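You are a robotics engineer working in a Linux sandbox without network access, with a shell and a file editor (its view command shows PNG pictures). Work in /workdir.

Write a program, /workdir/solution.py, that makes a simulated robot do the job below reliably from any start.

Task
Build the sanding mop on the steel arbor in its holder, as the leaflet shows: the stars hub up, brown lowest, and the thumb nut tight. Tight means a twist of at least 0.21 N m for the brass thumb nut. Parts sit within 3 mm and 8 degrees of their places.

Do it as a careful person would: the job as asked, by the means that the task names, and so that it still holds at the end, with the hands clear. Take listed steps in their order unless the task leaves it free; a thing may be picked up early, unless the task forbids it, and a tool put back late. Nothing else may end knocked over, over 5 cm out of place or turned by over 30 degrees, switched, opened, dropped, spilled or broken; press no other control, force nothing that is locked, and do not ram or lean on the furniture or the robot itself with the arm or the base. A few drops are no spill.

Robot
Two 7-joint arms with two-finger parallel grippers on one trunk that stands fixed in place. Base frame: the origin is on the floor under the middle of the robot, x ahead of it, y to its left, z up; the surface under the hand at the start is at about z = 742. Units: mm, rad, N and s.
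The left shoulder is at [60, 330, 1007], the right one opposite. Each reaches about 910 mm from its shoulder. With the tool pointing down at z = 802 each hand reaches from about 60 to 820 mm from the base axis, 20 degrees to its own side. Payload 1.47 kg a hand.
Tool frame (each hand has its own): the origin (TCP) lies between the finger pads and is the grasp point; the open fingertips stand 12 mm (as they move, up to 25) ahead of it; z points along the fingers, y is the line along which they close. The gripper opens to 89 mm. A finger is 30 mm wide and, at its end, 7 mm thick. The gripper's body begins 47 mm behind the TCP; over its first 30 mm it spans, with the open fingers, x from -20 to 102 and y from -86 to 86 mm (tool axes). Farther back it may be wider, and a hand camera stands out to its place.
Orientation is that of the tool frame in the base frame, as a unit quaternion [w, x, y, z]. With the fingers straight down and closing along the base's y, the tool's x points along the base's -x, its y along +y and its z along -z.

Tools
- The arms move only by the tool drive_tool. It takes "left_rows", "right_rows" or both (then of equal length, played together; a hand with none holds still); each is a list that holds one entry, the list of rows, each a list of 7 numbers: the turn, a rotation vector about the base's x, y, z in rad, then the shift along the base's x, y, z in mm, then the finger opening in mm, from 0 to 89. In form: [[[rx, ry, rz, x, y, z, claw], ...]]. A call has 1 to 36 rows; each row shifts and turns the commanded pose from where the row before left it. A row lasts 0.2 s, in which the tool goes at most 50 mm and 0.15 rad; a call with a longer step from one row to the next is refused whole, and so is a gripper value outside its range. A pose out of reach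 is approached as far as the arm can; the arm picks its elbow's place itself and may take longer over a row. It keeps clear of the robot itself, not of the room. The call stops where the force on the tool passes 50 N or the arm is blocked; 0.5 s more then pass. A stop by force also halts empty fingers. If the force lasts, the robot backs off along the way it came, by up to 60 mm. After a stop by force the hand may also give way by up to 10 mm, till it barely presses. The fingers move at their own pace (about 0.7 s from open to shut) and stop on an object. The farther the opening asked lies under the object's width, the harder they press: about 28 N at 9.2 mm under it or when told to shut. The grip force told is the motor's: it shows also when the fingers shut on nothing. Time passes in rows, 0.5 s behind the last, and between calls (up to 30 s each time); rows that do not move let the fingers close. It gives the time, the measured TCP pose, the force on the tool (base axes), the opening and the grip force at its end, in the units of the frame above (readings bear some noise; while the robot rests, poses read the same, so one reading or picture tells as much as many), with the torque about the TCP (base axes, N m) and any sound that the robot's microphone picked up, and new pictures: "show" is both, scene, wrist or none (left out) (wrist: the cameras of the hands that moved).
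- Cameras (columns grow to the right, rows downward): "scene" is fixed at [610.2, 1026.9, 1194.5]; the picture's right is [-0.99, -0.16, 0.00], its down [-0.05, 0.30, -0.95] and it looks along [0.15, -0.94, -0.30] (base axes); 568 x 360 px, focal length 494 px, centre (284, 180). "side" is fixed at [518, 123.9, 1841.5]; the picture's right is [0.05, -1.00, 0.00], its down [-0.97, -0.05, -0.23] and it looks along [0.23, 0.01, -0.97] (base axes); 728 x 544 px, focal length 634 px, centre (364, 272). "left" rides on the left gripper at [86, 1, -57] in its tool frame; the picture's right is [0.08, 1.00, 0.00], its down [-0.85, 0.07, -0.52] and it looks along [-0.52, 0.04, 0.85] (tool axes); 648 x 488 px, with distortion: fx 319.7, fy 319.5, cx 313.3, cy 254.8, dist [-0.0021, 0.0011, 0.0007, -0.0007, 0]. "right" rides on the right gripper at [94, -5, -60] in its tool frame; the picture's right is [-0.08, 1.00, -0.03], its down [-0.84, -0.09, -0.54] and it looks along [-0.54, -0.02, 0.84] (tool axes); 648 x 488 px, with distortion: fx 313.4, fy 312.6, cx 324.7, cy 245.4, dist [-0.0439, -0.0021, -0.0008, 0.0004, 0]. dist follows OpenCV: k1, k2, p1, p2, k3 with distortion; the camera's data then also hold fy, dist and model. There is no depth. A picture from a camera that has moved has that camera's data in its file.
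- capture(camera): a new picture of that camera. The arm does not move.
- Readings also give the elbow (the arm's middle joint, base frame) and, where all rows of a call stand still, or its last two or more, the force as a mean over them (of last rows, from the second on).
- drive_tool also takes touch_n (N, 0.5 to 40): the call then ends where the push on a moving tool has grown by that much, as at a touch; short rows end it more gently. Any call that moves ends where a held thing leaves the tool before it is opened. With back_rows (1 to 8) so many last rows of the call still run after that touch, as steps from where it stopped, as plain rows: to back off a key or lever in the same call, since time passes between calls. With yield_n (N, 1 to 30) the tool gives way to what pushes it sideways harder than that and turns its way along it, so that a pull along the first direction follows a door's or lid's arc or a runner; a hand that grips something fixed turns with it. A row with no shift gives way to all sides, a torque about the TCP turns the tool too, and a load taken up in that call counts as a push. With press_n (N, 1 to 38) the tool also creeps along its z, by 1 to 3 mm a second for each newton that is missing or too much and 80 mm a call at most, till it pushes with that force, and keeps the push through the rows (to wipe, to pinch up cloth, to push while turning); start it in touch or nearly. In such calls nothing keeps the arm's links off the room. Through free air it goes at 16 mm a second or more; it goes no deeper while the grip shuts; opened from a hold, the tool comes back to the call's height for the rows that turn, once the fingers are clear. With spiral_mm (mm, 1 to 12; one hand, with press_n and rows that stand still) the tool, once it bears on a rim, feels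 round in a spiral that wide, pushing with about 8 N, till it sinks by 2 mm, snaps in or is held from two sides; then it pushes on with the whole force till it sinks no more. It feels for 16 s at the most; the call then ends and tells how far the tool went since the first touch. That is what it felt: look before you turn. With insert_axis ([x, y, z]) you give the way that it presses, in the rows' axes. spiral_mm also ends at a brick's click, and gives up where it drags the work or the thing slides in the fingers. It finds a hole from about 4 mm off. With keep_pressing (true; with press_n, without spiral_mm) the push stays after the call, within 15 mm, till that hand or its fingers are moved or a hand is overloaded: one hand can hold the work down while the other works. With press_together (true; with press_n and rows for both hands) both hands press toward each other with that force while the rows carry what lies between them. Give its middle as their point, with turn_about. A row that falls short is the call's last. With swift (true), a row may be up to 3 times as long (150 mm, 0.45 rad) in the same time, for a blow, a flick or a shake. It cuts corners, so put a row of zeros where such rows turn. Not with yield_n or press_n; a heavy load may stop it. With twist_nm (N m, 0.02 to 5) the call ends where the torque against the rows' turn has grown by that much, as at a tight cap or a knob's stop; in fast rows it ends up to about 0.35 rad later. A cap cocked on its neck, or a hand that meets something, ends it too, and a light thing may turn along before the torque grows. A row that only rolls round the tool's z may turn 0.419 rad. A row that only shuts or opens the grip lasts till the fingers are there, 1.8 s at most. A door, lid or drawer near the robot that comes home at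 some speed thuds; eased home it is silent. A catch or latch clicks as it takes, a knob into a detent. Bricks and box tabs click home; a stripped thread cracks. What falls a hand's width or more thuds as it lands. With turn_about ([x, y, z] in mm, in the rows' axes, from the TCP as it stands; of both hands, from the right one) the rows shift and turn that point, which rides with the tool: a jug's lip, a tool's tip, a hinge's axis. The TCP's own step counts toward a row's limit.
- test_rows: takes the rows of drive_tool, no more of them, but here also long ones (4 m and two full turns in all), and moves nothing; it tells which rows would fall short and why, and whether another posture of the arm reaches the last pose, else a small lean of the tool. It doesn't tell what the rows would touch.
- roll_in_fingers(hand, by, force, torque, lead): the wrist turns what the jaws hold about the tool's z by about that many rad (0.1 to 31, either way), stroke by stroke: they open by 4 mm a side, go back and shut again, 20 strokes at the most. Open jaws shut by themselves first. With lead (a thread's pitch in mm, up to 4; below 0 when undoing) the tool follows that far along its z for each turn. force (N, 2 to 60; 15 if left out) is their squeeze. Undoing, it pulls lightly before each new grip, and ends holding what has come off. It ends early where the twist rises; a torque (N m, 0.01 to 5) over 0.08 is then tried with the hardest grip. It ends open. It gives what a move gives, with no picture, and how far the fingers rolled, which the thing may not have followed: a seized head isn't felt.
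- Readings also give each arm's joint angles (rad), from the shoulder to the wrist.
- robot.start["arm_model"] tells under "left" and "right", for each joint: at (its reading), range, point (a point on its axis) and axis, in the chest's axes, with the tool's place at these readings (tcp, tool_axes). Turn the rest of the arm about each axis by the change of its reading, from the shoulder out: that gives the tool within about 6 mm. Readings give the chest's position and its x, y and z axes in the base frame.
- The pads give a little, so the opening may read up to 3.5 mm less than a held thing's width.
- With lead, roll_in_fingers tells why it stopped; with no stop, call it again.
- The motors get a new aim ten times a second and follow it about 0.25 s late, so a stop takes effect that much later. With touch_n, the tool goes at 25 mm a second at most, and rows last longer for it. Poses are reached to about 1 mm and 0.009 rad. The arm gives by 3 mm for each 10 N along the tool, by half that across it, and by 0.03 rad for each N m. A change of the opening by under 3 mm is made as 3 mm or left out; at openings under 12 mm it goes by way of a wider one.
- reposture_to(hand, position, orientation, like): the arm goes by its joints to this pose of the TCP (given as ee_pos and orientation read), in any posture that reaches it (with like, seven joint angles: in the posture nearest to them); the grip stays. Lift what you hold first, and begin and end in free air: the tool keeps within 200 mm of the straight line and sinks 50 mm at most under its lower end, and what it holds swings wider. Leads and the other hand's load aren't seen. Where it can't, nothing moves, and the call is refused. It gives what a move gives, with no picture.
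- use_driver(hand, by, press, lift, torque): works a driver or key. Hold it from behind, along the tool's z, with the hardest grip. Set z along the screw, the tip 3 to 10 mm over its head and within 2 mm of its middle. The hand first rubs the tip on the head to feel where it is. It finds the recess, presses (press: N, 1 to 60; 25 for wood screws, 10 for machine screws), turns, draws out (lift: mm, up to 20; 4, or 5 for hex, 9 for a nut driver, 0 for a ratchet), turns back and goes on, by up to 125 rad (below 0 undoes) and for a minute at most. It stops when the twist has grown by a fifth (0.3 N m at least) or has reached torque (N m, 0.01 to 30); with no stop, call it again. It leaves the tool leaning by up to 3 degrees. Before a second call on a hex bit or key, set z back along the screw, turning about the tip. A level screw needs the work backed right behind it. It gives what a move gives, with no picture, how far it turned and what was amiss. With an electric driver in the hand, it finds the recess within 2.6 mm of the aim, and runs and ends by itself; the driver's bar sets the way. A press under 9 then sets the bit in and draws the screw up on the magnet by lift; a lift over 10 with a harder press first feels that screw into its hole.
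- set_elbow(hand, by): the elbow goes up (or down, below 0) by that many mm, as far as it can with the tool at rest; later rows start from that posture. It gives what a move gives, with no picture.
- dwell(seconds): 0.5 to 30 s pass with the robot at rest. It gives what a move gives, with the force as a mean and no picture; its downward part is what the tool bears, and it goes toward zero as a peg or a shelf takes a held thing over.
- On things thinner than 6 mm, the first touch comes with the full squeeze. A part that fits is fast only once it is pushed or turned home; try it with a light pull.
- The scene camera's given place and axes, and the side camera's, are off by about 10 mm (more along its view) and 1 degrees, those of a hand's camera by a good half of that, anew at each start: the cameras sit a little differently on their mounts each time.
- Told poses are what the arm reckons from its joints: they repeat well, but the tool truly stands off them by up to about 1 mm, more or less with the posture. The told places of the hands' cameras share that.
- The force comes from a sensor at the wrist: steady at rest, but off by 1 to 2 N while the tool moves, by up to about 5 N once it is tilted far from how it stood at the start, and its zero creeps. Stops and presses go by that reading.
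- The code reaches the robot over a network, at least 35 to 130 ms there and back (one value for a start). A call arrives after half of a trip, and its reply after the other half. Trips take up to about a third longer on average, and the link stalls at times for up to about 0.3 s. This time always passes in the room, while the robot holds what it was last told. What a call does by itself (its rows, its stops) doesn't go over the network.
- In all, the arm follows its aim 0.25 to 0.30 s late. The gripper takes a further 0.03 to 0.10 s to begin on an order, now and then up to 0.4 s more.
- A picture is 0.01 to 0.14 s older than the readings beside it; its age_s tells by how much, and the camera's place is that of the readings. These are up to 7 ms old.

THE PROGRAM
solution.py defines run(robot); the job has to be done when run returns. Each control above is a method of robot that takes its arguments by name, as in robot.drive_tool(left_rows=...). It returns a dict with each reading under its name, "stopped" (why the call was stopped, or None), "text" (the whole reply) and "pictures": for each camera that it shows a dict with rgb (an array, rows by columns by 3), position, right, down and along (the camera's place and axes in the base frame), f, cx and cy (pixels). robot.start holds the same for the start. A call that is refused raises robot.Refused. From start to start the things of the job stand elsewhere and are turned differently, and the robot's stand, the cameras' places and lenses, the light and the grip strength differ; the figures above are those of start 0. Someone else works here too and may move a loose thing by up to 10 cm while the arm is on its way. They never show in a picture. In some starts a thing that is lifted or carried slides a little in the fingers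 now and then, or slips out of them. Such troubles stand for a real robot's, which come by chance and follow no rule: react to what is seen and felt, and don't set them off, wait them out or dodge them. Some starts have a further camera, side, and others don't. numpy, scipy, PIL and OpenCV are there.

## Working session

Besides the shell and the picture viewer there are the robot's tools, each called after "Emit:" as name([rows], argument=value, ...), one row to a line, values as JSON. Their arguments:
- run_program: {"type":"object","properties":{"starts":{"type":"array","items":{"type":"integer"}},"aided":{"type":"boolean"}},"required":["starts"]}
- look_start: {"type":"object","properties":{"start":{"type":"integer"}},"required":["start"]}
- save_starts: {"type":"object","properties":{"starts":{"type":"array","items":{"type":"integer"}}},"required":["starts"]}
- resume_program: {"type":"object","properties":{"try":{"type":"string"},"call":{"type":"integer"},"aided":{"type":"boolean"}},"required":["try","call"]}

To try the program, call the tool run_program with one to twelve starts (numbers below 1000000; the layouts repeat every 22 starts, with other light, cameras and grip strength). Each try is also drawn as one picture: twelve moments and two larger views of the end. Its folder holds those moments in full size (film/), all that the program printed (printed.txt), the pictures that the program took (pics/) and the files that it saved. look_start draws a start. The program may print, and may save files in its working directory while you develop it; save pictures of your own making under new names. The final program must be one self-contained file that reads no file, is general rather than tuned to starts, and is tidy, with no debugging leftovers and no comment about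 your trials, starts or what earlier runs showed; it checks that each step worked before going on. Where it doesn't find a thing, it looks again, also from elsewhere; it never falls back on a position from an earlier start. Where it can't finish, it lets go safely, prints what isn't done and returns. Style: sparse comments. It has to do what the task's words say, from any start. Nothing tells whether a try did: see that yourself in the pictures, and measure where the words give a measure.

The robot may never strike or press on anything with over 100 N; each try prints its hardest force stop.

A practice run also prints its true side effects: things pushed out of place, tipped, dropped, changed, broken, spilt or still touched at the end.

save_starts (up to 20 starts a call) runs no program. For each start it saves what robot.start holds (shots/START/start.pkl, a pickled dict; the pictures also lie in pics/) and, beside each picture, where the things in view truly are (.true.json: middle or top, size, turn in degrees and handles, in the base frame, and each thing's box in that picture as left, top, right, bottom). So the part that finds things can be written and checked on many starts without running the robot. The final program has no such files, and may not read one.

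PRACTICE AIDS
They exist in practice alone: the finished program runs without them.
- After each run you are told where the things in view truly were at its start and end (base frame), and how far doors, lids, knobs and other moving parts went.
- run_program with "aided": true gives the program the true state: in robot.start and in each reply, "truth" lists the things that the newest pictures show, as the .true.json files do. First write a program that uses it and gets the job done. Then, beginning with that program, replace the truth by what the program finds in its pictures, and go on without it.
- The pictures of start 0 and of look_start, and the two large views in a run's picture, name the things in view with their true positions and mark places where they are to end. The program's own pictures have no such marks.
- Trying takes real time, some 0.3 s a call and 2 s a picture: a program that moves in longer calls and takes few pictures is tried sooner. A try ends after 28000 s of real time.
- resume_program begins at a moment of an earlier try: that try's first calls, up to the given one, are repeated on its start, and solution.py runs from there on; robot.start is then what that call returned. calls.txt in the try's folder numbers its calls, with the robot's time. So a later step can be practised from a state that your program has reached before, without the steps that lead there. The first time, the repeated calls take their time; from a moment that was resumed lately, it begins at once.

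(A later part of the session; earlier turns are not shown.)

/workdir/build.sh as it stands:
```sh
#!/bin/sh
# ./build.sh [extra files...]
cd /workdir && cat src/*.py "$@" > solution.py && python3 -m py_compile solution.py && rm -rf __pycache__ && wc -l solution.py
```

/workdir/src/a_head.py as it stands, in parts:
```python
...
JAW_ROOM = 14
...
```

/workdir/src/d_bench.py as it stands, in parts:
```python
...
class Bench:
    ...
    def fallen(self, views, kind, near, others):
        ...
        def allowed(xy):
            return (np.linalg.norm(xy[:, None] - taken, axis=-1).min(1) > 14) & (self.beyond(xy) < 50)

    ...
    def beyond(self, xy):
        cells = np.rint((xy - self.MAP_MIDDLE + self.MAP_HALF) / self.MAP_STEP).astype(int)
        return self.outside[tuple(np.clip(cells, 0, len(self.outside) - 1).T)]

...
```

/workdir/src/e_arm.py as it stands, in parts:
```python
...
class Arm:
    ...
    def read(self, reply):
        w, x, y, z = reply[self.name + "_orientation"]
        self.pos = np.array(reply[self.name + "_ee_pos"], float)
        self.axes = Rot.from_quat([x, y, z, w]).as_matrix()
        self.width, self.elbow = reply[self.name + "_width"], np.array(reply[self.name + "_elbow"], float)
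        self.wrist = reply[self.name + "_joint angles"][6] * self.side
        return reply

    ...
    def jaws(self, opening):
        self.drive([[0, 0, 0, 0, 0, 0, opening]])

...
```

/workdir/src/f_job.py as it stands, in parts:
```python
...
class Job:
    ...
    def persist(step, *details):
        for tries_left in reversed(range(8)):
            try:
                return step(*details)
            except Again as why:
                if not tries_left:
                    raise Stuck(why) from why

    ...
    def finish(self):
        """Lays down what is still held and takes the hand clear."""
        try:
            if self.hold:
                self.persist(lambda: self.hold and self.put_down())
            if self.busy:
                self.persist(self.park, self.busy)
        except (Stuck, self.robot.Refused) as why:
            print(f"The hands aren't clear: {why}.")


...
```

Emit:
run_program(starts=[1,3,4,11,12,13,16,17], aided=true)

```text
start 1: the program ran to its end; ended at 376 s after 244 calls; force stops 0; side effects: none; picture: runs/014_start1/film.png
truly, at the start (base frame, mm): metal flange middle [533.0, 106.0, 751.0], turned -158.0 degrees; brown sanding star middle [814.0, 578.0, 753.0], turned 49.0 degrees; wooden spacer middle [674.0, 444.0, 751.0], turned -54.0 degrees; red sanding star middle [510.0, 263.0, 753.0], turned -32.0 degrees; wooden spacer middle [674.0, -12.0, 751.0], turned -126.0 degrees; orange sanding star middle [758.0, 353.0, 753.0], turned -159.0 degrees; wooden spacer middle [692.0, 47.0, 751.0], turned 0.0 degrees; yellow sanding star middle [612.0, 563.0, 753.0], turned 123.0 degrees; metal flange middle [711.0, 119.0, 751.0], turned 26.0 degrees; brass thumb nut middle [544.0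, 351.0, 752.0], turned 10.0 degrees; steel arbor middle [677.0, 251.0, 827.0], turned -100.0 degrees
truly, at the end (base frame, mm): metal flange middle [533.0, 106.0, 751.0], turned -158.0 degrees; brown sanding star middle [678.0, 250.0, 806.0], turned 150.0 degrees; red sanding star middle [677.0, 250.0, 828.0], turned -22.0 degrees; wooden spacer middle [674.0, -12.0, 751.0], turned -126.0 degrees; orange sanding star middle [708.0, 398.0, 753.0], turned -143.0 degrees; wooden spacer middle [678.0, 251.0, 839.0], turned 68.0 degrees; yellow sanding star middle [612.0, 563.0, 753.0], turned 123.0 degrees; brass thumb nut middle [544.0, 351.0, 752.0], turned 10.0 degrees; steel arbor middle [678.0, 250.0, 827.0], turned -100.0 degrees
Not finished: the orange star has fallen on its hub. Not fitted: orange star, spacer, yellow star, flange, nut.

start 3: the program ran to its end; ended at 539 s after 343 calls; force stops 0; side effects: none; picture: runs/014_start3/film.png
truly, at the start (base frame, mm): metal flange middle [564.0, 27.0, 748.0], turned 162.0 degrees; brown sanding star middle [500.0, 525.0, 750.0], turned -25.0 degrees; wooden spacer middle [419.0, 319.0, 748.0], turned -101.0 degrees; red sanding star middle [661.0, 623.0, 750.0], turned 138.0 degrees; wooden spacer middle [616.0, 469.0, 748.0], turned 77.0 degrees; orange sanding star middle [447.0, 87.0, 750.0], turned -82.0 degrees; wooden spacer middle [649.0, 387.0, 748.0], turned -75.0 degrees; yellow sanding star middle [627.0, 138.0, 750.0], turned 28.0 degrees; metal flange middle [425.0, 431.0, 748.0], turned 137.0 degrees; brass thumb nut middle [472.0, 213.0, 749.0], turned -29.0 degrees; steel arbor middle [578.0, 280.0, 824.0], turned -91.0 degrees
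truly, at the end (base frame, mm): 
Not finished: the yellow star has fallen on its hub. Not fitted: yellow star, flange, nut.

start 4: the program ran to its end; ended at 702 s after 452 calls; force stops 0; side effects: mop nut is still touched; picture: runs/014_start4/film.png
truly, at the start (base frame, mm): metal flange middle [497.0, 172.0, 737.0], turned -105.0 degrees; brown sanding star middle [482.0, 317.0, 738.0], turned 147.0 degrees; wooden spacer middle [699.0, 75.0, 736.0], turned -74.0 degrees; red sanding star middle [374.0, 25.0, 738.0], turned 10.0 degrees; wooden spacer middle [526.0, -50.0, 736.0], turned 0.0 degrees; orange sanding star middle [671.0, 289.0, 738.0], turned 17.0 degrees; wooden spacer middle [647.0, 146.0, 736.0], turned -93.0 degrees; yellow sanding star middle [572.0, -196.0, 738.0], turned 48.0 degrees; metal flange middle [560.0, 179.0, 737.0], turned -98.0 degrees; brass thumb nut middle [660.0, -44.0, 738.0], turned 28.0 degrees; steel arbor middle [584.0, 79.0, 813.0], turned -88.0 degrees
truly, at the end (base frame, mm): metal flange middle [444.0, 421.0, 972.0], turned -70.0 degrees; brown sanding star middle [443.0, 422.0, 984.0], turned 66.0 degrees; wooden spacer middle [440.0, 423.0, 1016.0], turned -107.0 degrees; red sanding star middle [441.0, 423.0, 1005.0], turned 178.0 degrees; wooden spacer middle [438.0, 424.0, 1038.0], turned 126.0 degrees; orange sanding star middle [439.0, 423.0, 1027.0], turned -40.0 degrees; wooden spacer middle [442.0, 422.0, 994.0], turned -114.0 degrees; yellow sanding star middle [437.0, 424.0, 1049.0], turned 41.0 degrees; metal flange middle [436.0, 424.0, 1060.0], turned -64.0 degrees; brass thumb nut middle [434.0, 425.0, 1079.0], turned -61.0 degrees; steel arbor middle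 [441.0, 423.0, 1005.0], turned -49.0 degrees
The mop is built and its nut is tight.

start 11: the program ran to its end; ended at 687 s after 448 calls; force stops 0; side effects: mop nut on the floor; picture: runs/014_start11/film.png
truly, at the start (base frame, mm): metal flange middle [709.0, 151.0, 744.0], turned -39.0 degrees; brown sanding star middle [659.0, -231.0, 745.0], turned -22.0 degrees; wooden spacer middle [678.0, -28.0, 743.0], turned 107.0 degrees; red sanding star middle [691.0, 260.0, 745.0], turned 79.0 degrees; wooden spacer middle [559.0, 191.0, 743.0], turned 111.0 degrees; orange sanding star middle [400.0, 258.0, 745.0], turned -33.0 degrees; wooden spacer middle [477.0, 92.0, 743.0], turned -42.0 degrees; yellow sanding star middle [550.0, -93.0, 745.0], turned -100.0 degrees; metal flange middle [656.0, 164.0, 744.0], turned -56.0 degrees; brass thumb nut middle [670.0, -94.0, 745.0], turned 2.0 degrees; steel arbor middle [582.0, 46.0, 820.0], turned -90.0 degrees
truly, at the end (base frame, mm): brown sanding star middle [582.0, 47.0, 798.0], turned 18.0 degrees; red sanding star middle [582.0, 46.0, 820.0], turned 11.0 degrees; orange sanding star middle [582.0, 46.0, 842.0], turned 163.0 degrees; yellow sanding star middle [582.0, 46.0, 863.0], turned -90.0 degrees; metal flange middle [582.0, 47.0, 875.0], turned 149.0 degrees; brass thumb nut middle [962.0, -1028.0, 5.0], turned -89.0 degrees
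Not finished: the hands can't get at the fallen nut. Not fitted: nut.

start 12: the program ran to its end; ended at 148 s after 91 calls; force stops 0; side effects: none; picture: runs/014_start12/film.png
truly, at the start (base frame, mm): metal flange middle [458.0, 355.0, 739.0], turned 109.0 degrees; brown sanding star middle [660.0, 562.0, 740.0], turned -92.0 degrees; wooden spacer middle [590.0, 353.0, 738.0], turned -137.0 degrees; red sanding star middle [698.0, 82.0, 740.0], turned -99.0 degrees; wooden spacer middle [711.0, 258.0, 738.0], turned 157.0 degrees; orange sanding star middle [768.0, 665.0, 740.0], turned -25.0 degrees; wooden spacer middle [523.0, 480.0, 738.0], turned -111.0 degrees; yellow sanding star middle [397.0, 263.0, 740.0], turned -99.0 degrees; metal flange middle [707.0, 450.0, 739.0], turned 103.0 degrees; brass thumb nut middle [592.0, 216.0, 740.0], turned 107.0 degrees; steel arbor middle [658.0, 365.0, 815.0], turned -91.0 degrees
truly, at the end (base frame, mm): metal flange middle [458.0, 355.0, 739.0], turned 109.0 degrees; brown sanding star middle [659.0, 367.0, 892.0], turned -87.0 degrees; wooden spacer middle [590.0, 353.0, 738.0], turned -137.0 degrees; red sanding star middle [698.0, 82.0, 740.0], turned -99.0 degrees; wooden spacer middle [711.0, 258.0, 738.0], turned 157.0 degrees; orange sanding star middle [768.0, 665.0, 740.0], turned -25.0 degrees; wooden spacer middle [523.0, 480.0, 738.0], turned -111.0 degrees; yellow sanding star middle [397.0, 263.0, 740.0], turned -99.0 degrees; metal flange middle [658.0, 365.0, 782.0], turned -157.0 degrees; brass thumb nut middle [592.0, 216.0, 740.0], turned 107.0 degrees; steel arbor middle [659.0, 365.0, 815.0], turned -91.0 degrees
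Not finished: the brown star has fallen on its hub. Not fitted: brown star, spacer, red star, spacer, orange star, spacer, yellow star, flange, nut.

start 13: the program ran to its end; ended at 486 s after 312 calls; force stops 0; side effects: none; picture: runs/014_start13/film.png
truly, at the start (base frame, mm): metal flange middle [516.0, 365.0, 751.0], turned -146.0 degrees; brown sanding star middle [688.0, 524.0, 753.0], turned -35.0 degrees; wooden spacer middle [386.0, 275.0, 751.0], turned 8.0 degrees; red sanding star middle [556.0, 516.0, 753.0], turned 105.0 degrees; wooden spacer middle [665.0, 340.0, 751.0], turned -89.0 degrees; orange sanding star middle [594.0, 102.0, 753.0], turned 52.0 degrees; wooden spacer middle [723.0, 395.0, 751.0], turned 15.0 degrees; yellow sanding star middle [441.0, 104.0, 753.0], turned 51.0 degrees; metal flange middle [462.0, 218.0, 751.0], turned -17.0 degrees; brass thumb nut middle [664.0, 198.0, 752.0], turned 126.0 degrees; steel arbor middle [572.0, 299.0, 827.0], turned -90.0 degrees
truly, at the end (base frame, mm): brown sanding star middle [571.0, 300.0, 806.0], turned -52.0 degrees; wooden spacer middle [572.0, 299.0, 860.0], turned 0.0 degrees; red sanding star middle [572.0, 300.0, 827.0], turned 81.0 degrees; orange sanding star middle [572.0, 299.0, 849.0], turned 146.0 degrees; yellow sanding star middle [569.0, 298.0, 905.0], turned 47.0 degrees; metal flange middle [462.0, 218.0, 751.0], turned -17.0 degrees; brass thumb nut middle [664.0, 198.0, 752.0], turned 126.0 degrees; steel arbor middle [572.0, 299.0, 827.0], turned -90.0 degrees
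Not finished: the yellow star has fallen on its hub. Not fitted: yellow star, flange, nut.

start 16: the program ran to its end; ended at 177 s after 105 calls; force stops 0; side effects: none; picture: runs/014_start16/film.png
truly, at the start (base frame, mm): metal flange middle [573.0, 462.0, 743.0], turned -67.0 degrees; brown sanding star middle [507.0, 59.0, 745.0], turned -147.0 degrees; wooden spacer middle [679.0, 335.0, 743.0], turned -173.0 degrees; red sanding star middle [716.0, 199.0, 745.0], turned 44.0 degrees; wooden spacer middle [701.0, 432.0, 743.0], turned -133.0 degrees; orange sanding star middle [645.0, 598.0, 745.0], turned 76.0 degrees; wooden spacer middle [424.0, 380.0, 743.0], turned -61.0 degrees; yellow sanding star middle [472.0, 507.0, 745.0], turned -95.0 degrees; metal flange middle [488.0, 243.0, 743.0], turned -160.0 degrees; brass thumb nut middle [421.0, 254.0, 744.0], turned -141.0 degrees; steel arbor middle [578.0, 327.0, 819.0], turned -83.0 degrees
truly, at the end (base frame, mm): metal flange middle [578.0, 326.0, 786.0], turned -73.0 degrees; brown sanding star middle [575.0, 303.0, 822.0], turned -175.0 degrees; wooden spacer middle [679.0, 335.0, 743.0], turned -173.0 degrees; red sanding star middle [716.0, 199.0, 745.0], turned 44.0 degrees; wooden spacer middle [701.0, 432.0, 743.0], turned -133.0 degrees; wooden spacer middle [424.0, 380.0, 743.0], turned -61.0 degrees; yellow sanding star middle [472.0, 507.0, 745.0], turned -95.0 degrees; metal flange middle [501.0, 192.0, 743.0], turned -38.0 degrees; brass thumb nut middle [421.0, 254.0, 744.0], turned -141.0 degrees; steel arbor middle [578.0, 326.0, 819.0], turned -83.0 degrees
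Not finished: the brown star wasn't found again. Not fitted: brown star, spacer, red star, spacer, orange star, spacer, yellow star, flange, nut.

start 17: the program ran to its end; ended at 301 s after 184 calls; force stops 0; side effects: none; picture: runs/014_start17/film.png
truly, at the start (base frame, mm): metal flange middle [490.0, 175.0, 751.0], turned -24.0 degrees; brown sanding star middle [603.0, 178.0, 753.0], turned -100.0 degrees; wooden spacer middle [683.0, 445.0, 751.0], turned 112.0 degrees; red sanding star middle [617.0, 547.0, 753.0], turned 59.0 degrees; wooden spacer middle [704.0, 59.0, 751.0], turned 78.0 degrees; orange sanding star middle [399.0, 370.0, 753.0], turned -152.0 degrees; wooden spacer middle [478.0, 604.0, 751.0], turned 97.0 degrees; yellow sanding star middle [717.0, 226.0, 753.0], turned 104.0 degrees; metal flange middle [671.0, 353.0, 751.0], turned -68.0 degrees; brass thumb nut middle [473.0, 474.0, 752.0], turned -33.0 degrees; steel arbor middle [581.0, 391.0, 827.0], turned -80.0 degrees
truly, at the end (base frame, mm): brown sanding star middle [581.0, 390.0, 806.0], turned -151.0 degrees; wooden spacer middle [581.0, 390.0, 817.0], turned 29.0 degrees; red sanding star middle [601.0, 469.0, 765.0], turned -88.0 degrees; wooden spacer middle [704.0, 59.0, 751.0], turned 78.0 degrees; orange sanding star middle [399.0, 370.0, 753.0], turned -152.0 degrees; wooden spacer middle [478.0, 604.0, 751.0], turned 97.0 degrees; yellow sanding star middle [717.0, 226.0, 753.0], turned 104.0 degrees; metal flange middle [552.0, 632.0, 751.0], turned -104.0 degrees; brass thumb nut middle [473.0, 474.0, 752.0], turned -33.0 degrees; steel arbor middle [581.0, 391.0, 827.0], turned -80.0 degrees
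Not finished: the red star has fallen on its hub. Not fitted: red star, spacer, orange star, spacer, yellow star, flange, nut.
```

```bash
cd /workdir; for d in runs/014_start*; do echo "== $d"; grep -e DROP -e '!!' -e '= fallen' -e 'lay_flat' -e blocked $d/log.txt | grep -v 'Again dropped' | sed 's/\.0\b//g; s/^ *//; s/= fallen.*->/   fit/; s/^> lay_flat.*/   lay_flat/' | cut -c1-130 | uniq | tr '\n' ' ' | sed 's/DROP/\n/g'; echo; done; grep -h -o ' ex -\?[0-9]*' runs/014_start*/log.txt | awk '{print $2}' | sort -n | head -30 | tr '\n' ' '
```

```text
== runs/014_start1
!! fit Again the flange slipped out of the fingers 
 1 brown star row 3/6 [([-44, 73, 32], 32)]    fit Lie([634.7 323.1 765.4] [-0.23  0.48  0.85])     lay_flat 
 2 spacer row 2/5 [([-3, 98, 8], 0), ([-4, -264, 8], 0), ([14, -205, 8], 0)] 
 3 red star row 5/5 [([-1, -2, 84], 0)] 
 4 spacer row 5/5 [([-1, -2, 73], 0), ([-4, -264, 7], 0), ([-8, -84, 7], 0)] 
 5 orange star row 2/3 [([30, 146, 9], 180)]    fit Lie([707.5 400.  754.9] [-0.   -0.05 -1.  ])  !! retrieve Stuck the orange star has fallen on its hub 
== runs/014_start11

 0 flange row 3/4 [([128, 104, 6], 0), ([-57, 136, 10], 15)] !! pick Again the flange wasn't where it had been seen 
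 1 brown star row 5/5 [([1, -1, 59], 0)] 
 2 spacer row 2/3 [([97, -75, 4], 0), ([-21, 145, 4], 0), ([-30, 17, 61], 0)]    fit Lie([550.9  65.5 796.9] [ 0.01 -0.01  1.  ])     lay_flat 
 3 red star row 4/7 [([38, 86, 6], 0)]    fit Lie([618.6 132.5 736.7] [ 0.01 -0.1   0.99])  
 4 spacer row 1/4 [([88, 74, 4], 180), ([1, 0, 70], 0), ([-150, -47, 4], 0)] 
 5 orange star row 4/7 [([-57, 79, 12], 7)]    fit Lie([522.8 127.9 743.5] [-0.01 -0.11  0.99])     lay_flat 
 6 spacer row 3/4 [([1, -1, 92], 180), ([1, 0, 70], 0), ([-40, -11, 105], 0)]    fit Lie([540.4  36.7 841. ] [0.03 0.   1.  ])     lay_flat 
 7 yellow star row 0/4 [([-30, -139, 6], 0)]    fit Lie([551.  -91.2 738.3] [ 0.02 -0.01  1.  ])  
 8 flange row 0/4 [([1, -1, 48], 0), ([-61, 125, 5], 0)] 
 9 nut row 2/4 [([381, -1075, -734], 0)]    fit Lie([801.9  43.4 790.8] [0.75 0.1  0.66])     lay_flat !! lay_flat Stuck the hands can't get at the fallen nut 
== runs/014_start12

 0 flange row 3/3 [([-200, -9, 5], 0), ([110, 84, 5], 0)] 
 1 brown star row 5/5 [([1, 3, 158], 33)]    fit Lie([663.  348.7 868.2] [ 0.53 -0.47 -0.7 ])  !! retrieve Stuck the brown star has fallen on its hub 
== runs/014_start13

 0 flange row 0/3 [([-56, 64, 6], 0), ([-110, -81, 6], 0)] 
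 1 brown star row 3/7 [([61, 118, 8], 0)]    fit Lie([633.3 417.3 744.9] [0.01 0.01 1.  ])  
 2 spacer row 1/3 [([-186, -24, 5], 0), ([95, 64, 5], 0), ([151, 96, 5], 0)] !! pick Again the red star wasn't where it had been seen 
 3 red star row 3/7 [([-4, 131, 7], 0)]    fit Lie([569.  429.8 742.5] [ 0.1  -0.06  0.99])  !! thread Again the red star slid in the fingers 
 4 spacer row 3/5 [] 
 5 orange star row 4/5 [([15, -88, 7], 0)]    fit Lie([587.7 212.  743. ] [0.03 0.07 1.  ])  
 6 spacer row 3/4 [([0, -0, 114], 0), ([0, -0, 70], 0), ([-1, 1, 92], 180)] 
 7 yellow star row 6/6 [([-3, -1, 159], 30)]    fit Lie([578.3 310.2 884.2] [ 0.15  0.76 -0.63])  !! retrieve Stuck the yellow star has fallen on its hub 
== runs/014_start16

 0 flange row 3/4 [([-5, 135, 5], 0), ([-22, -22, 45], 0)]    fit Lie([555.3 305.5 778.3] [0.03 0.01 1.  ])     lay_flat 
 1 brown star row 6/7 [([-3, -24, 84], 72)]    fit None  !! retrieve Stuck the brown star wasn't found again 
== runs/014_start17

 0 flange row 1/3 [([-91, -216, 5], 0), ([94, 12, 5], 0)] 
 1 brown star row 4/6 [([6, -61, 33], 38)]    fit Lie([586.7 334.3 773.4] [ 0.1  -0.59  0.8 ])     lay_flat 
 2 spacer row 3/3 [([93, 31, 4], 0), ([123, -332, 4], 0), ([-103, 213, 4], 0)] 
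 3 red star row 3/4 [([20, 78, 18], 152)]    fit Lie([599.9 472.5 769.6] [ 0.09 -0.49 -0.87])  !! retrieve Stuck the red star has fallen on its hub 
== runs/014_start3

 0 flange row 3/6 [([-14, -253, 6], 0), ([-109, 54, 6], 0)] !! pick Again something came to lie beside the brown star 
 1 brown star row 4/7 [([-28, 87, 8], 0)]    fit Lie([549.5 365.9 742.3] [-0.01 -0.    1.  ])  
 2 spacer row 2/4 [([-159, 39, 5], 0), ([38, 189, 5], 0), ([52, 73, 5], 180)]    fit Lie([629.8 352.9 744.3] [-0.01 -0.02  1.  ])     lay_flat 
 3 red star row 6/9 [([21, 85, 7], 0)]    fit Lie([600.2 364.  740.5] [ 0.08 -0.05  1.  ])  
 4 spacer row 3/4 [([-37, 9, 85], 0), ([38, 189, 6], 0), ([0, 0, 72], 180)]    fit Lie([540.2 288.3 823. ] [ 0.02 -0.01  1.  ])     lay_flat 
 5 orange star row 3/6 [([-48, -84, 8], 0)]    fit Lie([529.5 196.4 739.5] [-0.05  0.1   0.99])  
 6 spacer row 3/5 [([0, 0, 92], 0), ([-16, 112, 5], 0), ([-1, 0, 70], 180)] 
 7 yellow star row 2/4 []    fit Lie([584.4 128.6 754.5] [-0.01  0.02 -1.  ])  !! retrieve Stuck the yellow star has fallen on its hub 
== runs/014_start4

 0 flange row 3/3 [([-88, 93, 4], 0), ([-85, 93, 14], 0)]    fit Lie([498.7 172.8 743.7] [ 0.03 -0.07  1.  ])     lay_flat !! put_down Again the spot for the flange was taken 
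 1 brown star row 5/7 [([-21, 94, 6], 0)]    fit Lie([561.9 172.  728.9] [-0.1  -0.07  0.99])  
 2 spacer row 0/3 [([115, -4, 4], 0), ([-58, -129, 4], 0), ([58, 63, 4], 0)] 
 3 red star row 3/6 [([-92, -23, 6], 0)]    fit Lie([492.   57.4 729.6] [0.01 0.1  0.99])  
 4 spacer row 0/3 [([96, 34, 4], 0), ([-58, -129, 4], 0), ([-1, -0, 70], 0)] 
 5 orange star row 3/6 [([34, 87, 6], 0)]    fit Lie([617.9 164.8 728.8] [-0.02 -0.1   0.99])  
 6 spacer row 1/4 [([-1, -0, 92], 0), ([-31, -82, 4], 0), ([-1, -0, 70], 0)] 
 7 yellow star row 4/5 [([-67, -64, 27], 30)]    fit Lie([518.9  16.8 753.8] [-0.41 -0.28  0.87])     lay_flat 
 8 flange row 0/4 [([0, -0, 48], 0), ([-159, 29, 5], 0)] 
 9 nut row 0/4 [([122, -90, 6], 0)] 
-5 -4 -3 -2 6 6 10 11 12 12 12 12 12 12 12 12 12 12 12 12 12 12 13 13 13 13 13 13 13 13 
```

```bash
cd /workdir && python3 - <<'E'
p='src/f_job.py'; s=open(p).read()
s=s.replace('''            if self.busy:
                self.persist(self.park, self.busy)
''','''            if self.busy:
                if self.busy.width > self.busy.claw + 5:
                    self.busy.jaws(min(89, self.busy.width + JAW_ROOM))
                self.persist(self.park, self.busy)
''')
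open(p,'w').write(s)
p='src/d_bench.py'; s=open(p).read()
s=s.replace("self.beyond(xy) < 50","self.beyond(xy) < 10")
open(p,'w').write(s)
E
./build.sh dev/trace.py
```

```text
1214 solution.py
```

Emit:
run_program(starts=[1012,1013,1015,1016,1017,1018,1023,1024,1025,1028,1029,1030])

```text
start 1012: the program ran to its end; ended at 22 s after 12 calls; force stops 0; side effects: none; picture: runs/015_start1012/film.png
truly, at the start (base frame, mm): metal flange middle [650.0, -91.0, 746.0], turned 179.0 degrees; brown sanding star middle [849.0, -138.0, 747.0], turned 74.0 degrees; wooden spacer middle [721.0, 31.0, 745.0], turned 84.0 degrees; red sanding star middle [1044.0, 267.0, 747.0], turned -60.0 degrees; wooden spacer middle [664.0, 122.0, 745.0], turned -54.0 degrees; orange sanding star middle [1029.0, 78.0, 747.0], turned 35.0 degrees; wooden spacer middle [700.0, 203.0, 745.0], turned -125.0 degrees; yellow sanding star middle [894.0, 184.0, 747.0], turned -37.0 degrees; metal flange middle [805.0, -300.0, 746.0], turned -6.0 degrees; brass thumb nut middle [892.0, -69.0, 747.0], turned -52.0 degrees
truly, at the end (base frame, mm): metal flange middle [650.0, -91.0, 746.0], turned 179.0 degrees; brown sanding star middle [849.0, -138.0, 747.0], turned 74.0 degrees; wooden spacer middle [721.0, 31.0, 745.0], turned 84.0 degrees; red sanding star middle [1044.0, 267.0, 747.0], turned -60.0 degrees; wooden spacer middle [664.0, 122.0, 745.0], turned -54.0 degrees; orange sanding star middle [1029.0, 78.0, 747.0], turned 35.0 degrees; wooden spacer middle [700.0, 203.0, 745.0], turned -125.0 degrees; yellow sanding star middle [894.0, 184.0, 747.0], turned -37.0 degrees; metal flange middle [805.0, -300.0, 746.0], turned -6.0 degrees;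 brass thumb nut middle [892.0, -69.0, 747.0], turned -52.0 degrees
Not finished: the arbor stands beyond the arms' reach. Not fitted: flange, brown star, spacer, red star, spacer, orange star, spacer, yellow star, flange, nut.

start 1013: the program ran to its end; ended at 447 s after 199 calls; force stops 0; side effects: none; picture: runs/015_start1013/film.png
truly, at the start (base frame, mm): metal flange middle [533.0, 106.0, 740.0], turned -158.0 degrees; brown sanding star middle [814.0, 578.0, 741.0], turned 49.0 degrees; wooden spacer middle [674.0, 444.0, 739.0], turned -54.0 degrees; red sanding star middle [510.0, 263.0, 741.0], turned -32.0 degrees; wooden spacer middle [674.0, -12.0, 739.0], turned -126.0 degrees; orange sanding star middle [758.0, 353.0, 741.0], turned -159.0 degrees; wooden spacer middle [692.0, 47.0, 739.0], turned 0.0 degrees; yellow sanding star middle [612.0, 563.0, 741.0], turned 123.0 degrees; metal flange middle [711.0, 119.0, 740.0], turned 26.0 degrees; brass thumb nut middle [544.0, 351.0, 741.0], turned 10.0 degrees; steel arbor middle [677.0, 251.0, 816.0], turned -100.0 degrees
truly, at the end (base frame, mm): metal flange middle [678.0, 251.0, 871.0], turned -141.0 degrees; brown sanding star middle [677.0, 250.0, 794.0], turned 77.0 degrees; wooden spacer middle [678.0, 251.0, 805.0], turned -68.0 degrees; red sanding star middle [678.0, 251.0, 816.0], turned -58.0 degrees; wooden spacer middle [678.0, 251.0, 849.0], turned -110.0 degrees; orange sanding star middle [678.0, 251.0, 838.0], turned -170.0 degrees; wooden spacer middle [677.0, 251.0, 827.0], turned 69.0 degrees; yellow sanding star middle [678.0, 251.0, 860.0], turned 92.0 degrees; metal flange middle [677.0, 251.0, 783.0], turned 73.0 degrees; brass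 thumb nut middle [678.0, 251.0, 882.0], turned -23.0 degrees; steel arbor middle [678.0, 251.0, 816.0], turned -101.0 degrees
The mop is built and its nut is tight.

start 1015: the program ran to its end; ended at 499 s after 231 calls; force stops 0; side effects: none; picture: runs/015_start1015/film.png
truly, at the start (base frame, mm): metal flange middle [564.0, 27.0, 744.0], turned 162.0 degrees; brown sanding star middle [500.0, 525.0, 745.0], turned -25.0 degrees; wooden spacer middle [419.0, 319.0, 743.0], turned -101.0 degrees; red sanding star middle [661.0, 623.0, 745.0], turned 138.0 degrees; wooden spacer middle [616.0, 469.0, 743.0], turned 77.0 degrees; orange sanding star middle [447.0, 87.0, 745.0], turned -82.0 degrees; wooden spacer middle [649.0, 387.0, 743.0], turned -75.0 degrees; yellow sanding star middle [627.0, 138.0, 745.0], turned 28.0 degrees; metal flange middle [425.0, 431.0, 744.0], turned 137.0 degrees; brass thumb nut middle [472.0, 213.0, 745.0], turned -29.0 degrees; steel arbor middle [578.0, 280.0, 820.0], turned -91.0 degrees
truly, at the end (base frame, mm): metal flange middle [578.0, 280.0, 876.0], turned -172.0 degrees; brown sanding star middle [578.0, 280.0, 798.0], turned -53.0 degrees; wooden spacer middle [578.0, 280.0, 831.0], turned -116.0 degrees; red sanding star middle [578.0, 280.0, 820.0], turned 105.0 degrees; wooden spacer middle [578.0, 280.0, 853.0], turned 57.0 degrees; orange sanding star middle [578.0, 280.0, 842.0], turned -54.0 degrees; wooden spacer middle [578.0, 280.0, 809.0], turned -74.0 degrees; yellow sanding star middle [578.0, 280.0, 864.0], turned 40.0 degrees; metal flange middle [578.0, 280.0, 787.0], turned 119.0 degrees; brass thumb nut middle [578.0, 280.0, 887.0], turned -39.0 degrees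; steel arbor middle [578.0, 280.0, 820.0], turned -90.0 degrees
The mop is built and its nut is tight.

start 1016: the program ran to its end; ended at 452 s after 197 calls; force stops 0; side effects: none; picture: runs/015_start1016/film.png
truly, at the start (base frame, mm): metal flange middle [497.0, 172.0, 747.0], turned -105.0 degrees; brown sanding star middle [482.0, 317.0, 748.0], turned 147.0 degrees; wooden spacer middle [699.0, 75.0, 746.0], turned -74.0 degrees; red sanding star middle [374.0, 25.0, 748.0], turned 10.0 degrees; wooden spacer middle [526.0, -50.0, 746.0], turned 0.0 degrees; orange sanding star middle [671.0, 289.0, 748.0], turned 17.0 degrees; wooden spacer middle [647.0, 146.0, 746.0], turned -93.0 degrees; yellow sanding star middle [572.0, -195.0, 748.0], turned 48.0 degrees; metal flange middle [560.0, 179.0, 747.0], turned -98.0 degrees; brass thumb nut middle [660.0, -44.0, 748.0], turned 28.0 degrees; steel arbor middle [584.0, 79.0, 823.0], turned -88.0 degrees
truly, at the end (base frame, mm): metal flange middle [584.0, 79.0, 879.0], turned -126.0 degrees; brown sanding star middle [584.0, 79.0, 801.0], turned 116.0 degrees; wooden spacer middle [583.0, 79.0, 834.0], turned -68.0 degrees; red sanding star middle [584.0, 79.0, 823.0], turned 27.0 degrees; wooden spacer middle [584.0, 79.0, 856.0], turned 13.0 degrees; orange sanding star middle [584.0, 79.0, 845.0], turned -6.0 degrees; wooden spacer middle [584.0, 79.0, 812.0], turned -141.0 degrees; yellow sanding star middle [584.0, 79.0, 867.0], turned 81.0 degrees; metal flange middle [583.0, 79.0, 790.0], turned -72.0 degrees; brass thumb nut middle [584.0, 79.0, 889.0], turned 15.0 degrees
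The mop is built and its nut is tight.

start 1017: the program ran to its end; ended at 457 s after 193 calls; force stops 0; side effects: none; picture: runs/015_start1017/film.png
truly, at the start (base frame, mm): metal flange middle [672.0, 433.0, 741.0], turned 29.0 degrees; brown sanding star middle [691.0, 28.0, 742.0], turned 0.0 degrees; wooden spacer middle [316.0, 158.0, 740.0], turned -145.0 degrees; red sanding star middle [569.0, -48.0, 742.0], turned 59.0 degrees; wooden spacer middle [473.0, 181.0, 740.0], turned -149.0 degrees; orange sanding star middle [701.0, 534.0, 742.0], turned 138.0 degrees; wooden spacer middle [585.0, 163.0, 740.0], turned 106.0 degrees; yellow sanding star middle [446.0, 387.0, 742.0], turned 141.0 degrees; metal flange middle [457.0, 261.0, 741.0], turned -51.0 degrees; brass thumb nut middle [720.0, 312.0, 742.0], turned 151.0 degrees; steel arbor middle [575.0, 260.0, 817.0], turned -88.0 degrees
truly, at the end (base frame, mm): metal flange middle [575.0, 260.0, 872.0], turned -18.0 degrees; brown sanding star middle [575.0, 260.0, 795.0], turned 12.0 degrees; wooden spacer middle [575.0, 260.0, 850.0], turned -121.0 degrees; red sanding star middle [575.0, 260.0, 817.0], turned 87.0 degrees; wooden spacer middle [575.0, 260.0, 828.0], turned -139.0 degrees; orange sanding star middle [575.0, 260.0, 839.0], turned 111.0 degrees; wooden spacer middle [575.0, 260.0, 806.0], turned 167.0 degrees; yellow sanding star middle [575.0, 260.0, 861.0], turned 123.0 degrees; metal flange middle [576.0, 260.0, 784.0], turned -32.0 degrees; brass thumb nut middle [575.0, 260.0, 883.0], turned -66.0 degrees; steel arbor middle [575.0, 260.0, 817.0], turned -90.0 degrees
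The mop is built and its nut is tight.

start 1018: the program ran to its end; ended at 478 s after 207 calls; force stops 0; side effects: none; picture: runs/015_start1018/film.png
truly, at the start (base frame, mm): metal flange middle [688.0, 438.0, 754.0], turned -42.0 degrees; brown sanding star middle [640.0, 568.0, 755.0], turned 151.0 degrees; wooden spacer middle [439.0, 461.0, 753.0], turned 45.0 degrees; red sanding star middle [702.0, 240.0, 755.0], turned -109.0 degrees; wooden spacer middle [523.0, 517.0, 753.0], turned 93.0 degrees; orange sanding star middle [543.0, 691.0, 755.0], turned 35.0 degrees; wooden spacer middle [372.0, 463.0, 753.0], turned 82.0 degrees; yellow sanding star middle [348.0, 206.0, 755.0], turned 116.0 degrees; metal flange middle [507.0, 262.0, 754.0], turned 15.0 degrees; brass thumb nut middle [564.0, 322.0, 755.0], turned 62.0 degrees; steel arbor middle [578.0, 412.0, 830.0], turned -80.0 degrees
truly, at the end (base frame, mm): metal flange middle [578.0, 412.0, 886.0], turned 143.0 degrees; brown sanding star middle [577.0, 412.0, 808.0], turned 108.0 degrees; wooden spacer middle [578.0, 412.0, 841.0], turned 31.0 degrees; red sanding star middle [578.0, 412.0, 830.0], turned -97.0 degrees; wooden spacer middle [577.0, 412.0, 819.0], turned 18.0 degrees; orange sanding star middle [578.0, 412.0, 852.0], turned 4.0 degrees; wooden spacer middle [578.0, 412.0, 863.0], turned 64.0 degrees; yellow sanding star middle [578.0, 412.0, 874.0], turned 145.0 degrees; metal flange middle [578.0, 412.0, 797.0], turned 23.0 degrees; brass thumb nut middle [578.0, 412.0, 897.0], turned 134.0 degrees; steel arbor middle [578.0, 412.0, 830.0], turned -84.0 degrees
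The mop is built and its nut is tight.

start 1023: the program ran to its end; ended at 501 s after 223 calls; force stops 0; side effects: none; picture: runs/015_start1023/film.png
truly, at the start (base frame, mm): metal flange middle [709.0, 151.0, 735.0], turned -39.0 degrees; brown sanding star middle [659.0, -231.0, 737.0], turned -22.0 degrees; wooden spacer middle [678.0, -28.0, 735.0], turned 107.0 degrees; red sanding star middle [691.0, 261.0, 737.0], turned 79.0 degrees; wooden spacer middle [559.0, 191.0, 735.0], turned 111.0 degrees; orange sanding star middle [400.0, 258.0, 737.0], turned -33.0 degrees; wooden spacer middle [477.0, 92.0, 735.0], turned -42.0 degrees; yellow sanding star middle [550.0, -93.0, 737.0], turned -100.0 degrees; metal flange middle [656.0, 164.0, 735.0], turned -56.0 degrees; brass thumb nut middle [670.0, -94.0, 736.0], turned 2.0 degrees; steel arbor middle [582.0, 46.0, 811.0], turned -90.0 degrees
truly, at the end (base frame, mm): metal flange middle [582.0, 46.0, 867.0], turned -11.0 degrees; brown sanding star middle [581.0, 46.0, 790.0], turned 32.0 degrees; wooden spacer middle [582.0, 46.0, 845.0], turned -141.0 degrees; red sanding star middle [582.0, 46.0, 812.0], turned 45.0 degrees; wooden spacer middle [582.0, 46.0, 823.0], turned 97.0 degrees; orange sanding star middle [582.0, 46.0, 834.0], turned -49.0 degrees; wooden spacer middle [582.0, 46.0, 801.0], turned -102.0 degrees; yellow sanding star middle [582.0, 46.0, 856.0], turned -87.0 degrees; metal flange middle [582.0, 46.0, 778.0], turned -113.0 degrees; brass thumb nut middle [582.0, 46.0, 878.0], turned -13.0 degrees
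The mop is built and its nut is tight.

start 1024: the program ran to its end; ended at 528 s after 229 calls; force stops 0; side effects: none; picture: runs/015_start1024/film.png
truly, at the start (base frame, mm): metal flange middle [459.0, 355.0, 742.0], turned 109.0 degrees; brown sanding star middle [660.0, 561.0, 743.0], turned -92.0 degrees; wooden spacer middle [590.0, 353.0, 741.0], turned -137.0 degrees; red sanding star middle [698.0, 82.0, 743.0], turned -99.0 degrees; wooden spacer middle [711.0, 258.0, 741.0], turned 157.0 degrees; orange sanding star middle [769.0, 665.0, 743.0], turned -25.0 degrees; wooden spacer middle [523.0, 479.0, 741.0], turned -111.0 degrees; yellow sanding star middle [397.0, 263.0, 743.0], turned -99.0 degrees; metal flange middle [707.0, 450.0, 742.0], turned 103.0 degrees; brass thumb nut middle [592.0, 216.0, 743.0], turned 107.0 degrees; steel arbor middle [658.0, 364.0, 818.0], turned -91.0 degrees
truly, at the end (base frame, mm): metal flange middle [659.0, 364.0, 873.0], turned 107.0 degrees; brown sanding star middle [658.0, 364.0, 796.0], turned -106.0 degrees; wooden spacer middle [659.0, 364.0, 829.0], turned 56.0 degrees; red sanding star middle [659.0, 364.0, 818.0], turned -74.0 degrees; wooden spacer middle [658.0, 364.0, 807.0], turned 178.0 degrees; orange sanding star middle [659.0, 364.0, 840.0], turned 7.0 degrees; wooden spacer middle [659.0, 364.0, 851.0], turned -128.0 degrees; yellow sanding star middle [659.0, 364.0, 862.0], turned -86.0 degrees; metal flange middle [659.0, 364.0, 785.0], turned 44.0 degrees; brass thumb nut middle [658.0, 364.0, 884.0], turned 99.0 degrees; steel arbor middle [658.0, 364.0, 818.0], turned -92.0 degrees
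The mop is built and its nut is tight.

start 1025: the program ran to its end; ended at 434 s after 184 calls; force stops 0; side effects: none; picture: runs/015_start1025/film.png
truly, at the start (base frame, mm): metal flange middle [516.0, 365.0, 754.0], turned -146.0 degrees; brown sanding star middle [688.0, 524.0, 755.0], turned -35.0 degrees; wooden spacer middle [386.0, 275.0, 753.0], turned 8.0 degrees; red sanding star middle [556.0, 516.0, 755.0], turned 105.0 degrees; wooden spacer middle [665.0, 340.0, 753.0], turned -89.0 degrees; orange sanding star middle [594.0, 102.0, 755.0], turned 52.0 degrees; wooden spacer middle [723.0, 395.0, 753.0], turned 15.0 degrees; yellow sanding star middle [441.0, 104.0, 755.0], turned 51.0 degrees; metal flange middle [462.0, 218.0, 754.0], turned -17.0 degrees; brass thumb nut middle [664.0, 198.0, 755.0], turned 126.0 degrees; steel arbor middle [572.0, 299.0, 830.0], turned -90.0 degrees
truly, at the end (base frame, mm): metal flange middle [572.0, 299.0, 797.0], turned 106.0 degrees; brown sanding star middle [572.0, 299.0, 808.0], turned -55.0 degrees; wooden spacer middle [572.0, 299.0, 863.0], turned 12.0 degrees; red sanding star middle [571.0, 299.0, 830.0], turned 81.0 degrees; wooden spacer middle [572.0, 299.0, 819.0], turned -139.0 degrees; orange sanding star middle [572.0, 299.0, 852.0], turned 69.0 degrees; wooden spacer middle [572.0, 299.0, 841.0], turned -145.0 degrees; yellow sanding star middle [572.0, 299.0, 874.0], turned 76.0 degrees; metal flange middle [572.0, 299.0, 885.0], turned -7.0 degrees; brass thumb nut middle [572.0, 299.0, 896.0], turned 116.0 degrees; steel arbor middle [572.0, 299.0, 830.0], turned -91.0 degrees
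The mop is built and its nut is tight.

start 1028: the program ran to its end; ended at 430 s after 184 calls; force stops 0; side effects: none; picture: runs/015_start1028/film.png
truly, at the start (base frame, mm): metal flange middle [573.0, 461.0, 746.0], turned -67.0 degrees; brown sanding star middle [507.0, 59.0, 748.0], turned -147.0 degrees; wooden spacer middle [679.0, 334.0, 746.0], turned -173.0 degrees; red sanding star middle [716.0, 199.0, 748.0], turned 44.0 degrees; wooden spacer middle [702.0, 432.0, 746.0], turned -133.0 degrees; orange sanding star middle [645.0, 598.0, 748.0], turned 76.0 degrees; wooden spacer middle [424.0, 380.0, 746.0], turned -61.0 degrees; yellow sanding star middle [472.0, 507.0, 748.0], turned -95.0 degrees; metal flange middle [488.0, 243.0, 746.0], turned -160.0 degrees; brass thumb nut middle [421.0, 254.0, 747.0], turned -141.0 degrees; steel arbor middle [578.0, 326.0, 822.0], turned -83.0 degrees
truly, at the end (base frame, mm): metal flange middle [578.0, 326.0, 878.0], turned -82.0 degrees; brown sanding star middle [578.0, 327.0, 801.0], turned -116.0 degrees; wooden spacer middle [578.0, 326.0, 812.0], turned -168.0 degrees; red sanding star middle [578.0, 326.0, 823.0], turned 97.0 degrees; wooden spacer middle [578.0, 327.0, 834.0], turned 73.0 degrees; orange sanding star middle [578.0, 327.0, 845.0], turned 47.0 degrees; wooden spacer middle [579.0, 327.0, 856.0], turned -71.0 degrees; yellow sanding star middle [578.0, 326.0, 867.0], turned -120.0 degrees; metal flange middle [579.0, 327.0, 789.0], turned -149.0 degrees; brass thumb nut middle [578.0, 326.0, 889.0], turned -145.0 degrees; steel arbor middle [578.0, 326.0, 822.0], turned -84.0 degrees
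The mop is built and its nut is tight.

start 1029: the program ran to its end; ended at 453 s after 189 calls; force stops 0; side effects: none; picture: runs/015_start1029/film.png
truly, at the start (base frame, mm): metal flange middle [491.0, 175.0, 747.0], turned -24.0 degrees; brown sanding star middle [603.0, 178.0, 748.0], turned -100.0 degrees; wooden spacer middle [683.0, 445.0, 746.0], turned 112.0 degrees; red sanding star middle [617.0, 547.0, 748.0], turned 59.0 degrees; wooden spacer middle [704.0, 59.0, 746.0], turned 78.0 degrees; orange sanding star middle [399.0, 370.0, 748.0], turned -152.0 degrees; wooden spacer middle [478.0, 603.0, 746.0], turned 97.0 degrees; yellow sanding star middle [717.0, 226.0, 748.0], turned 104.0 degrees; metal flange middle [671.0, 353.0, 747.0], turned -68.0 degrees; brass thumb nut middle [473.0, 473.0, 748.0], turned -33.0 degrees; steel arbor middle [581.0, 390.0, 823.0], turned -80.0 degrees
truly, at the end (base frame, mm): metal flange middle [581.0, 391.0, 879.0], turned 3.0 degrees; brown sanding star middle [581.0, 390.0, 801.0], turned -79.0 degrees; wooden spacer middle [581.0, 390.0, 812.0], turned 47.0 degrees; red sanding star middle [581.0, 390.0, 823.0], turned 47.0 degrees; wooden spacer middle [581.0, 390.0, 856.0], turned 113.0 degrees; orange sanding star middle [581.0, 390.0, 845.0], turned -152.0 degrees; wooden spacer middle [581.0, 390.0, 834.0], turned 77.0 degrees; yellow sanding star middle [581.0, 390.0, 867.0], turned 146.0 degrees; metal flange middle [581.0, 390.0, 790.0], turned -21.0 degrees; brass thumb nut middle [581.0, 390.0, 890.0], turned -63.0 degrees; steel arbor middle [581.0, 390.0, 823.0], turned -80.0 degrees
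The mop is built and its nut is tight.

start 1030: the program ran to its end; ended at 524 s after 241 calls; force stops 0; side effects: none; picture: runs/015_start1030/film.png
truly, at the start (base frame, mm): metal flange middle [625.0, -10.0, 749.0], turned -44.0 degrees; brown sanding star middle [401.0, -34.0, 750.0], turned -73.0 degrees; wooden spacer middle [515.0, -30.0, 748.0], turned -107.0 degrees; red sanding star middle [680.0, 360.0, 750.0], turned 16.0 degrees; wooden spacer middle [712.0, 224.0, 748.0], turned 88.0 degrees; orange sanding star middle [615.0, -195.0, 750.0], turned -41.0 degrees; wooden spacer middle [679.0, 91.0, 748.0], turned 66.0 degrees; yellow sanding star middle [421.0, 356.0, 750.0], turned 171.0 degrees; metal flange middle [515.0, 254.0, 749.0], turned 9.0 degrees; brass thumb nut middle [562.0, 170.0, 750.0], turned 88.0 degrees; steel arbor middle [586.0, 83.0, 825.0], turned -89.0 degrees
truly, at the end (base frame, mm): metal flange middle [586.0, 84.0, 792.0], turned -24.0 degrees; brown sanding star middle [586.0, 84.0, 803.0], turned -54.0 degrees; wooden spacer middle [586.0, 83.0, 836.0], turned -101.0 degrees; red sanding star middle [586.0, 84.0, 825.0], turned -11.0 degrees; wooden spacer middle [586.0, 83.0, 858.0], turned 126.0 degrees; orange sanding star middle [586.0, 84.0, 847.0], turned 45.0 degrees; wooden spacer middle [586.0, 84.0, 814.0], turned 50.0 degrees; yellow sanding star middle [586.0, 84.0, 869.0], turned 140.0 degrees; metal flange middle [586.0, 84.0, 881.0], turned -10.0 degrees; brass thumb nut middle [586.0, 83.0, 892.0], turned -35.0 degrees
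The mop is built and its nut is tight.
```

```bash
cd /workdir && ls && cat build.sh && wc -l src/*.py && ls runs | tail -30
```

```text
build.sh
dev
pics
runs
shots
solution.py
src
start0
#!/bin/sh
# ./build.sh [extra files...]
cd /workdir && cat src/*.py "$@" > solution.py && python3 -m py_compile solution.py && rm -rf __pycache__ && wc -l solution.py
   35 src/a_head.py
  161 src/b_vision.py
  167 src/c_find.py
  179 src/d_bench.py
  144 src/e_arm.py
  462 src/f_job.py
 1148 total
012_start12
012_start13
012_start16
012_start17
012_start3
012_start4
012_start5
012_start6
013_start1
013_start17
014_start1
014_start11
014_start12
014_start13
014_start16
014_start17
014_start3
014_start4
015_start1012
015_start1013
015_start1015
015_start1016
015_start1017
015_start1018
015_start1023
015_start1024
015_start1025
015_start1028
015_start1029
015_start1030
```

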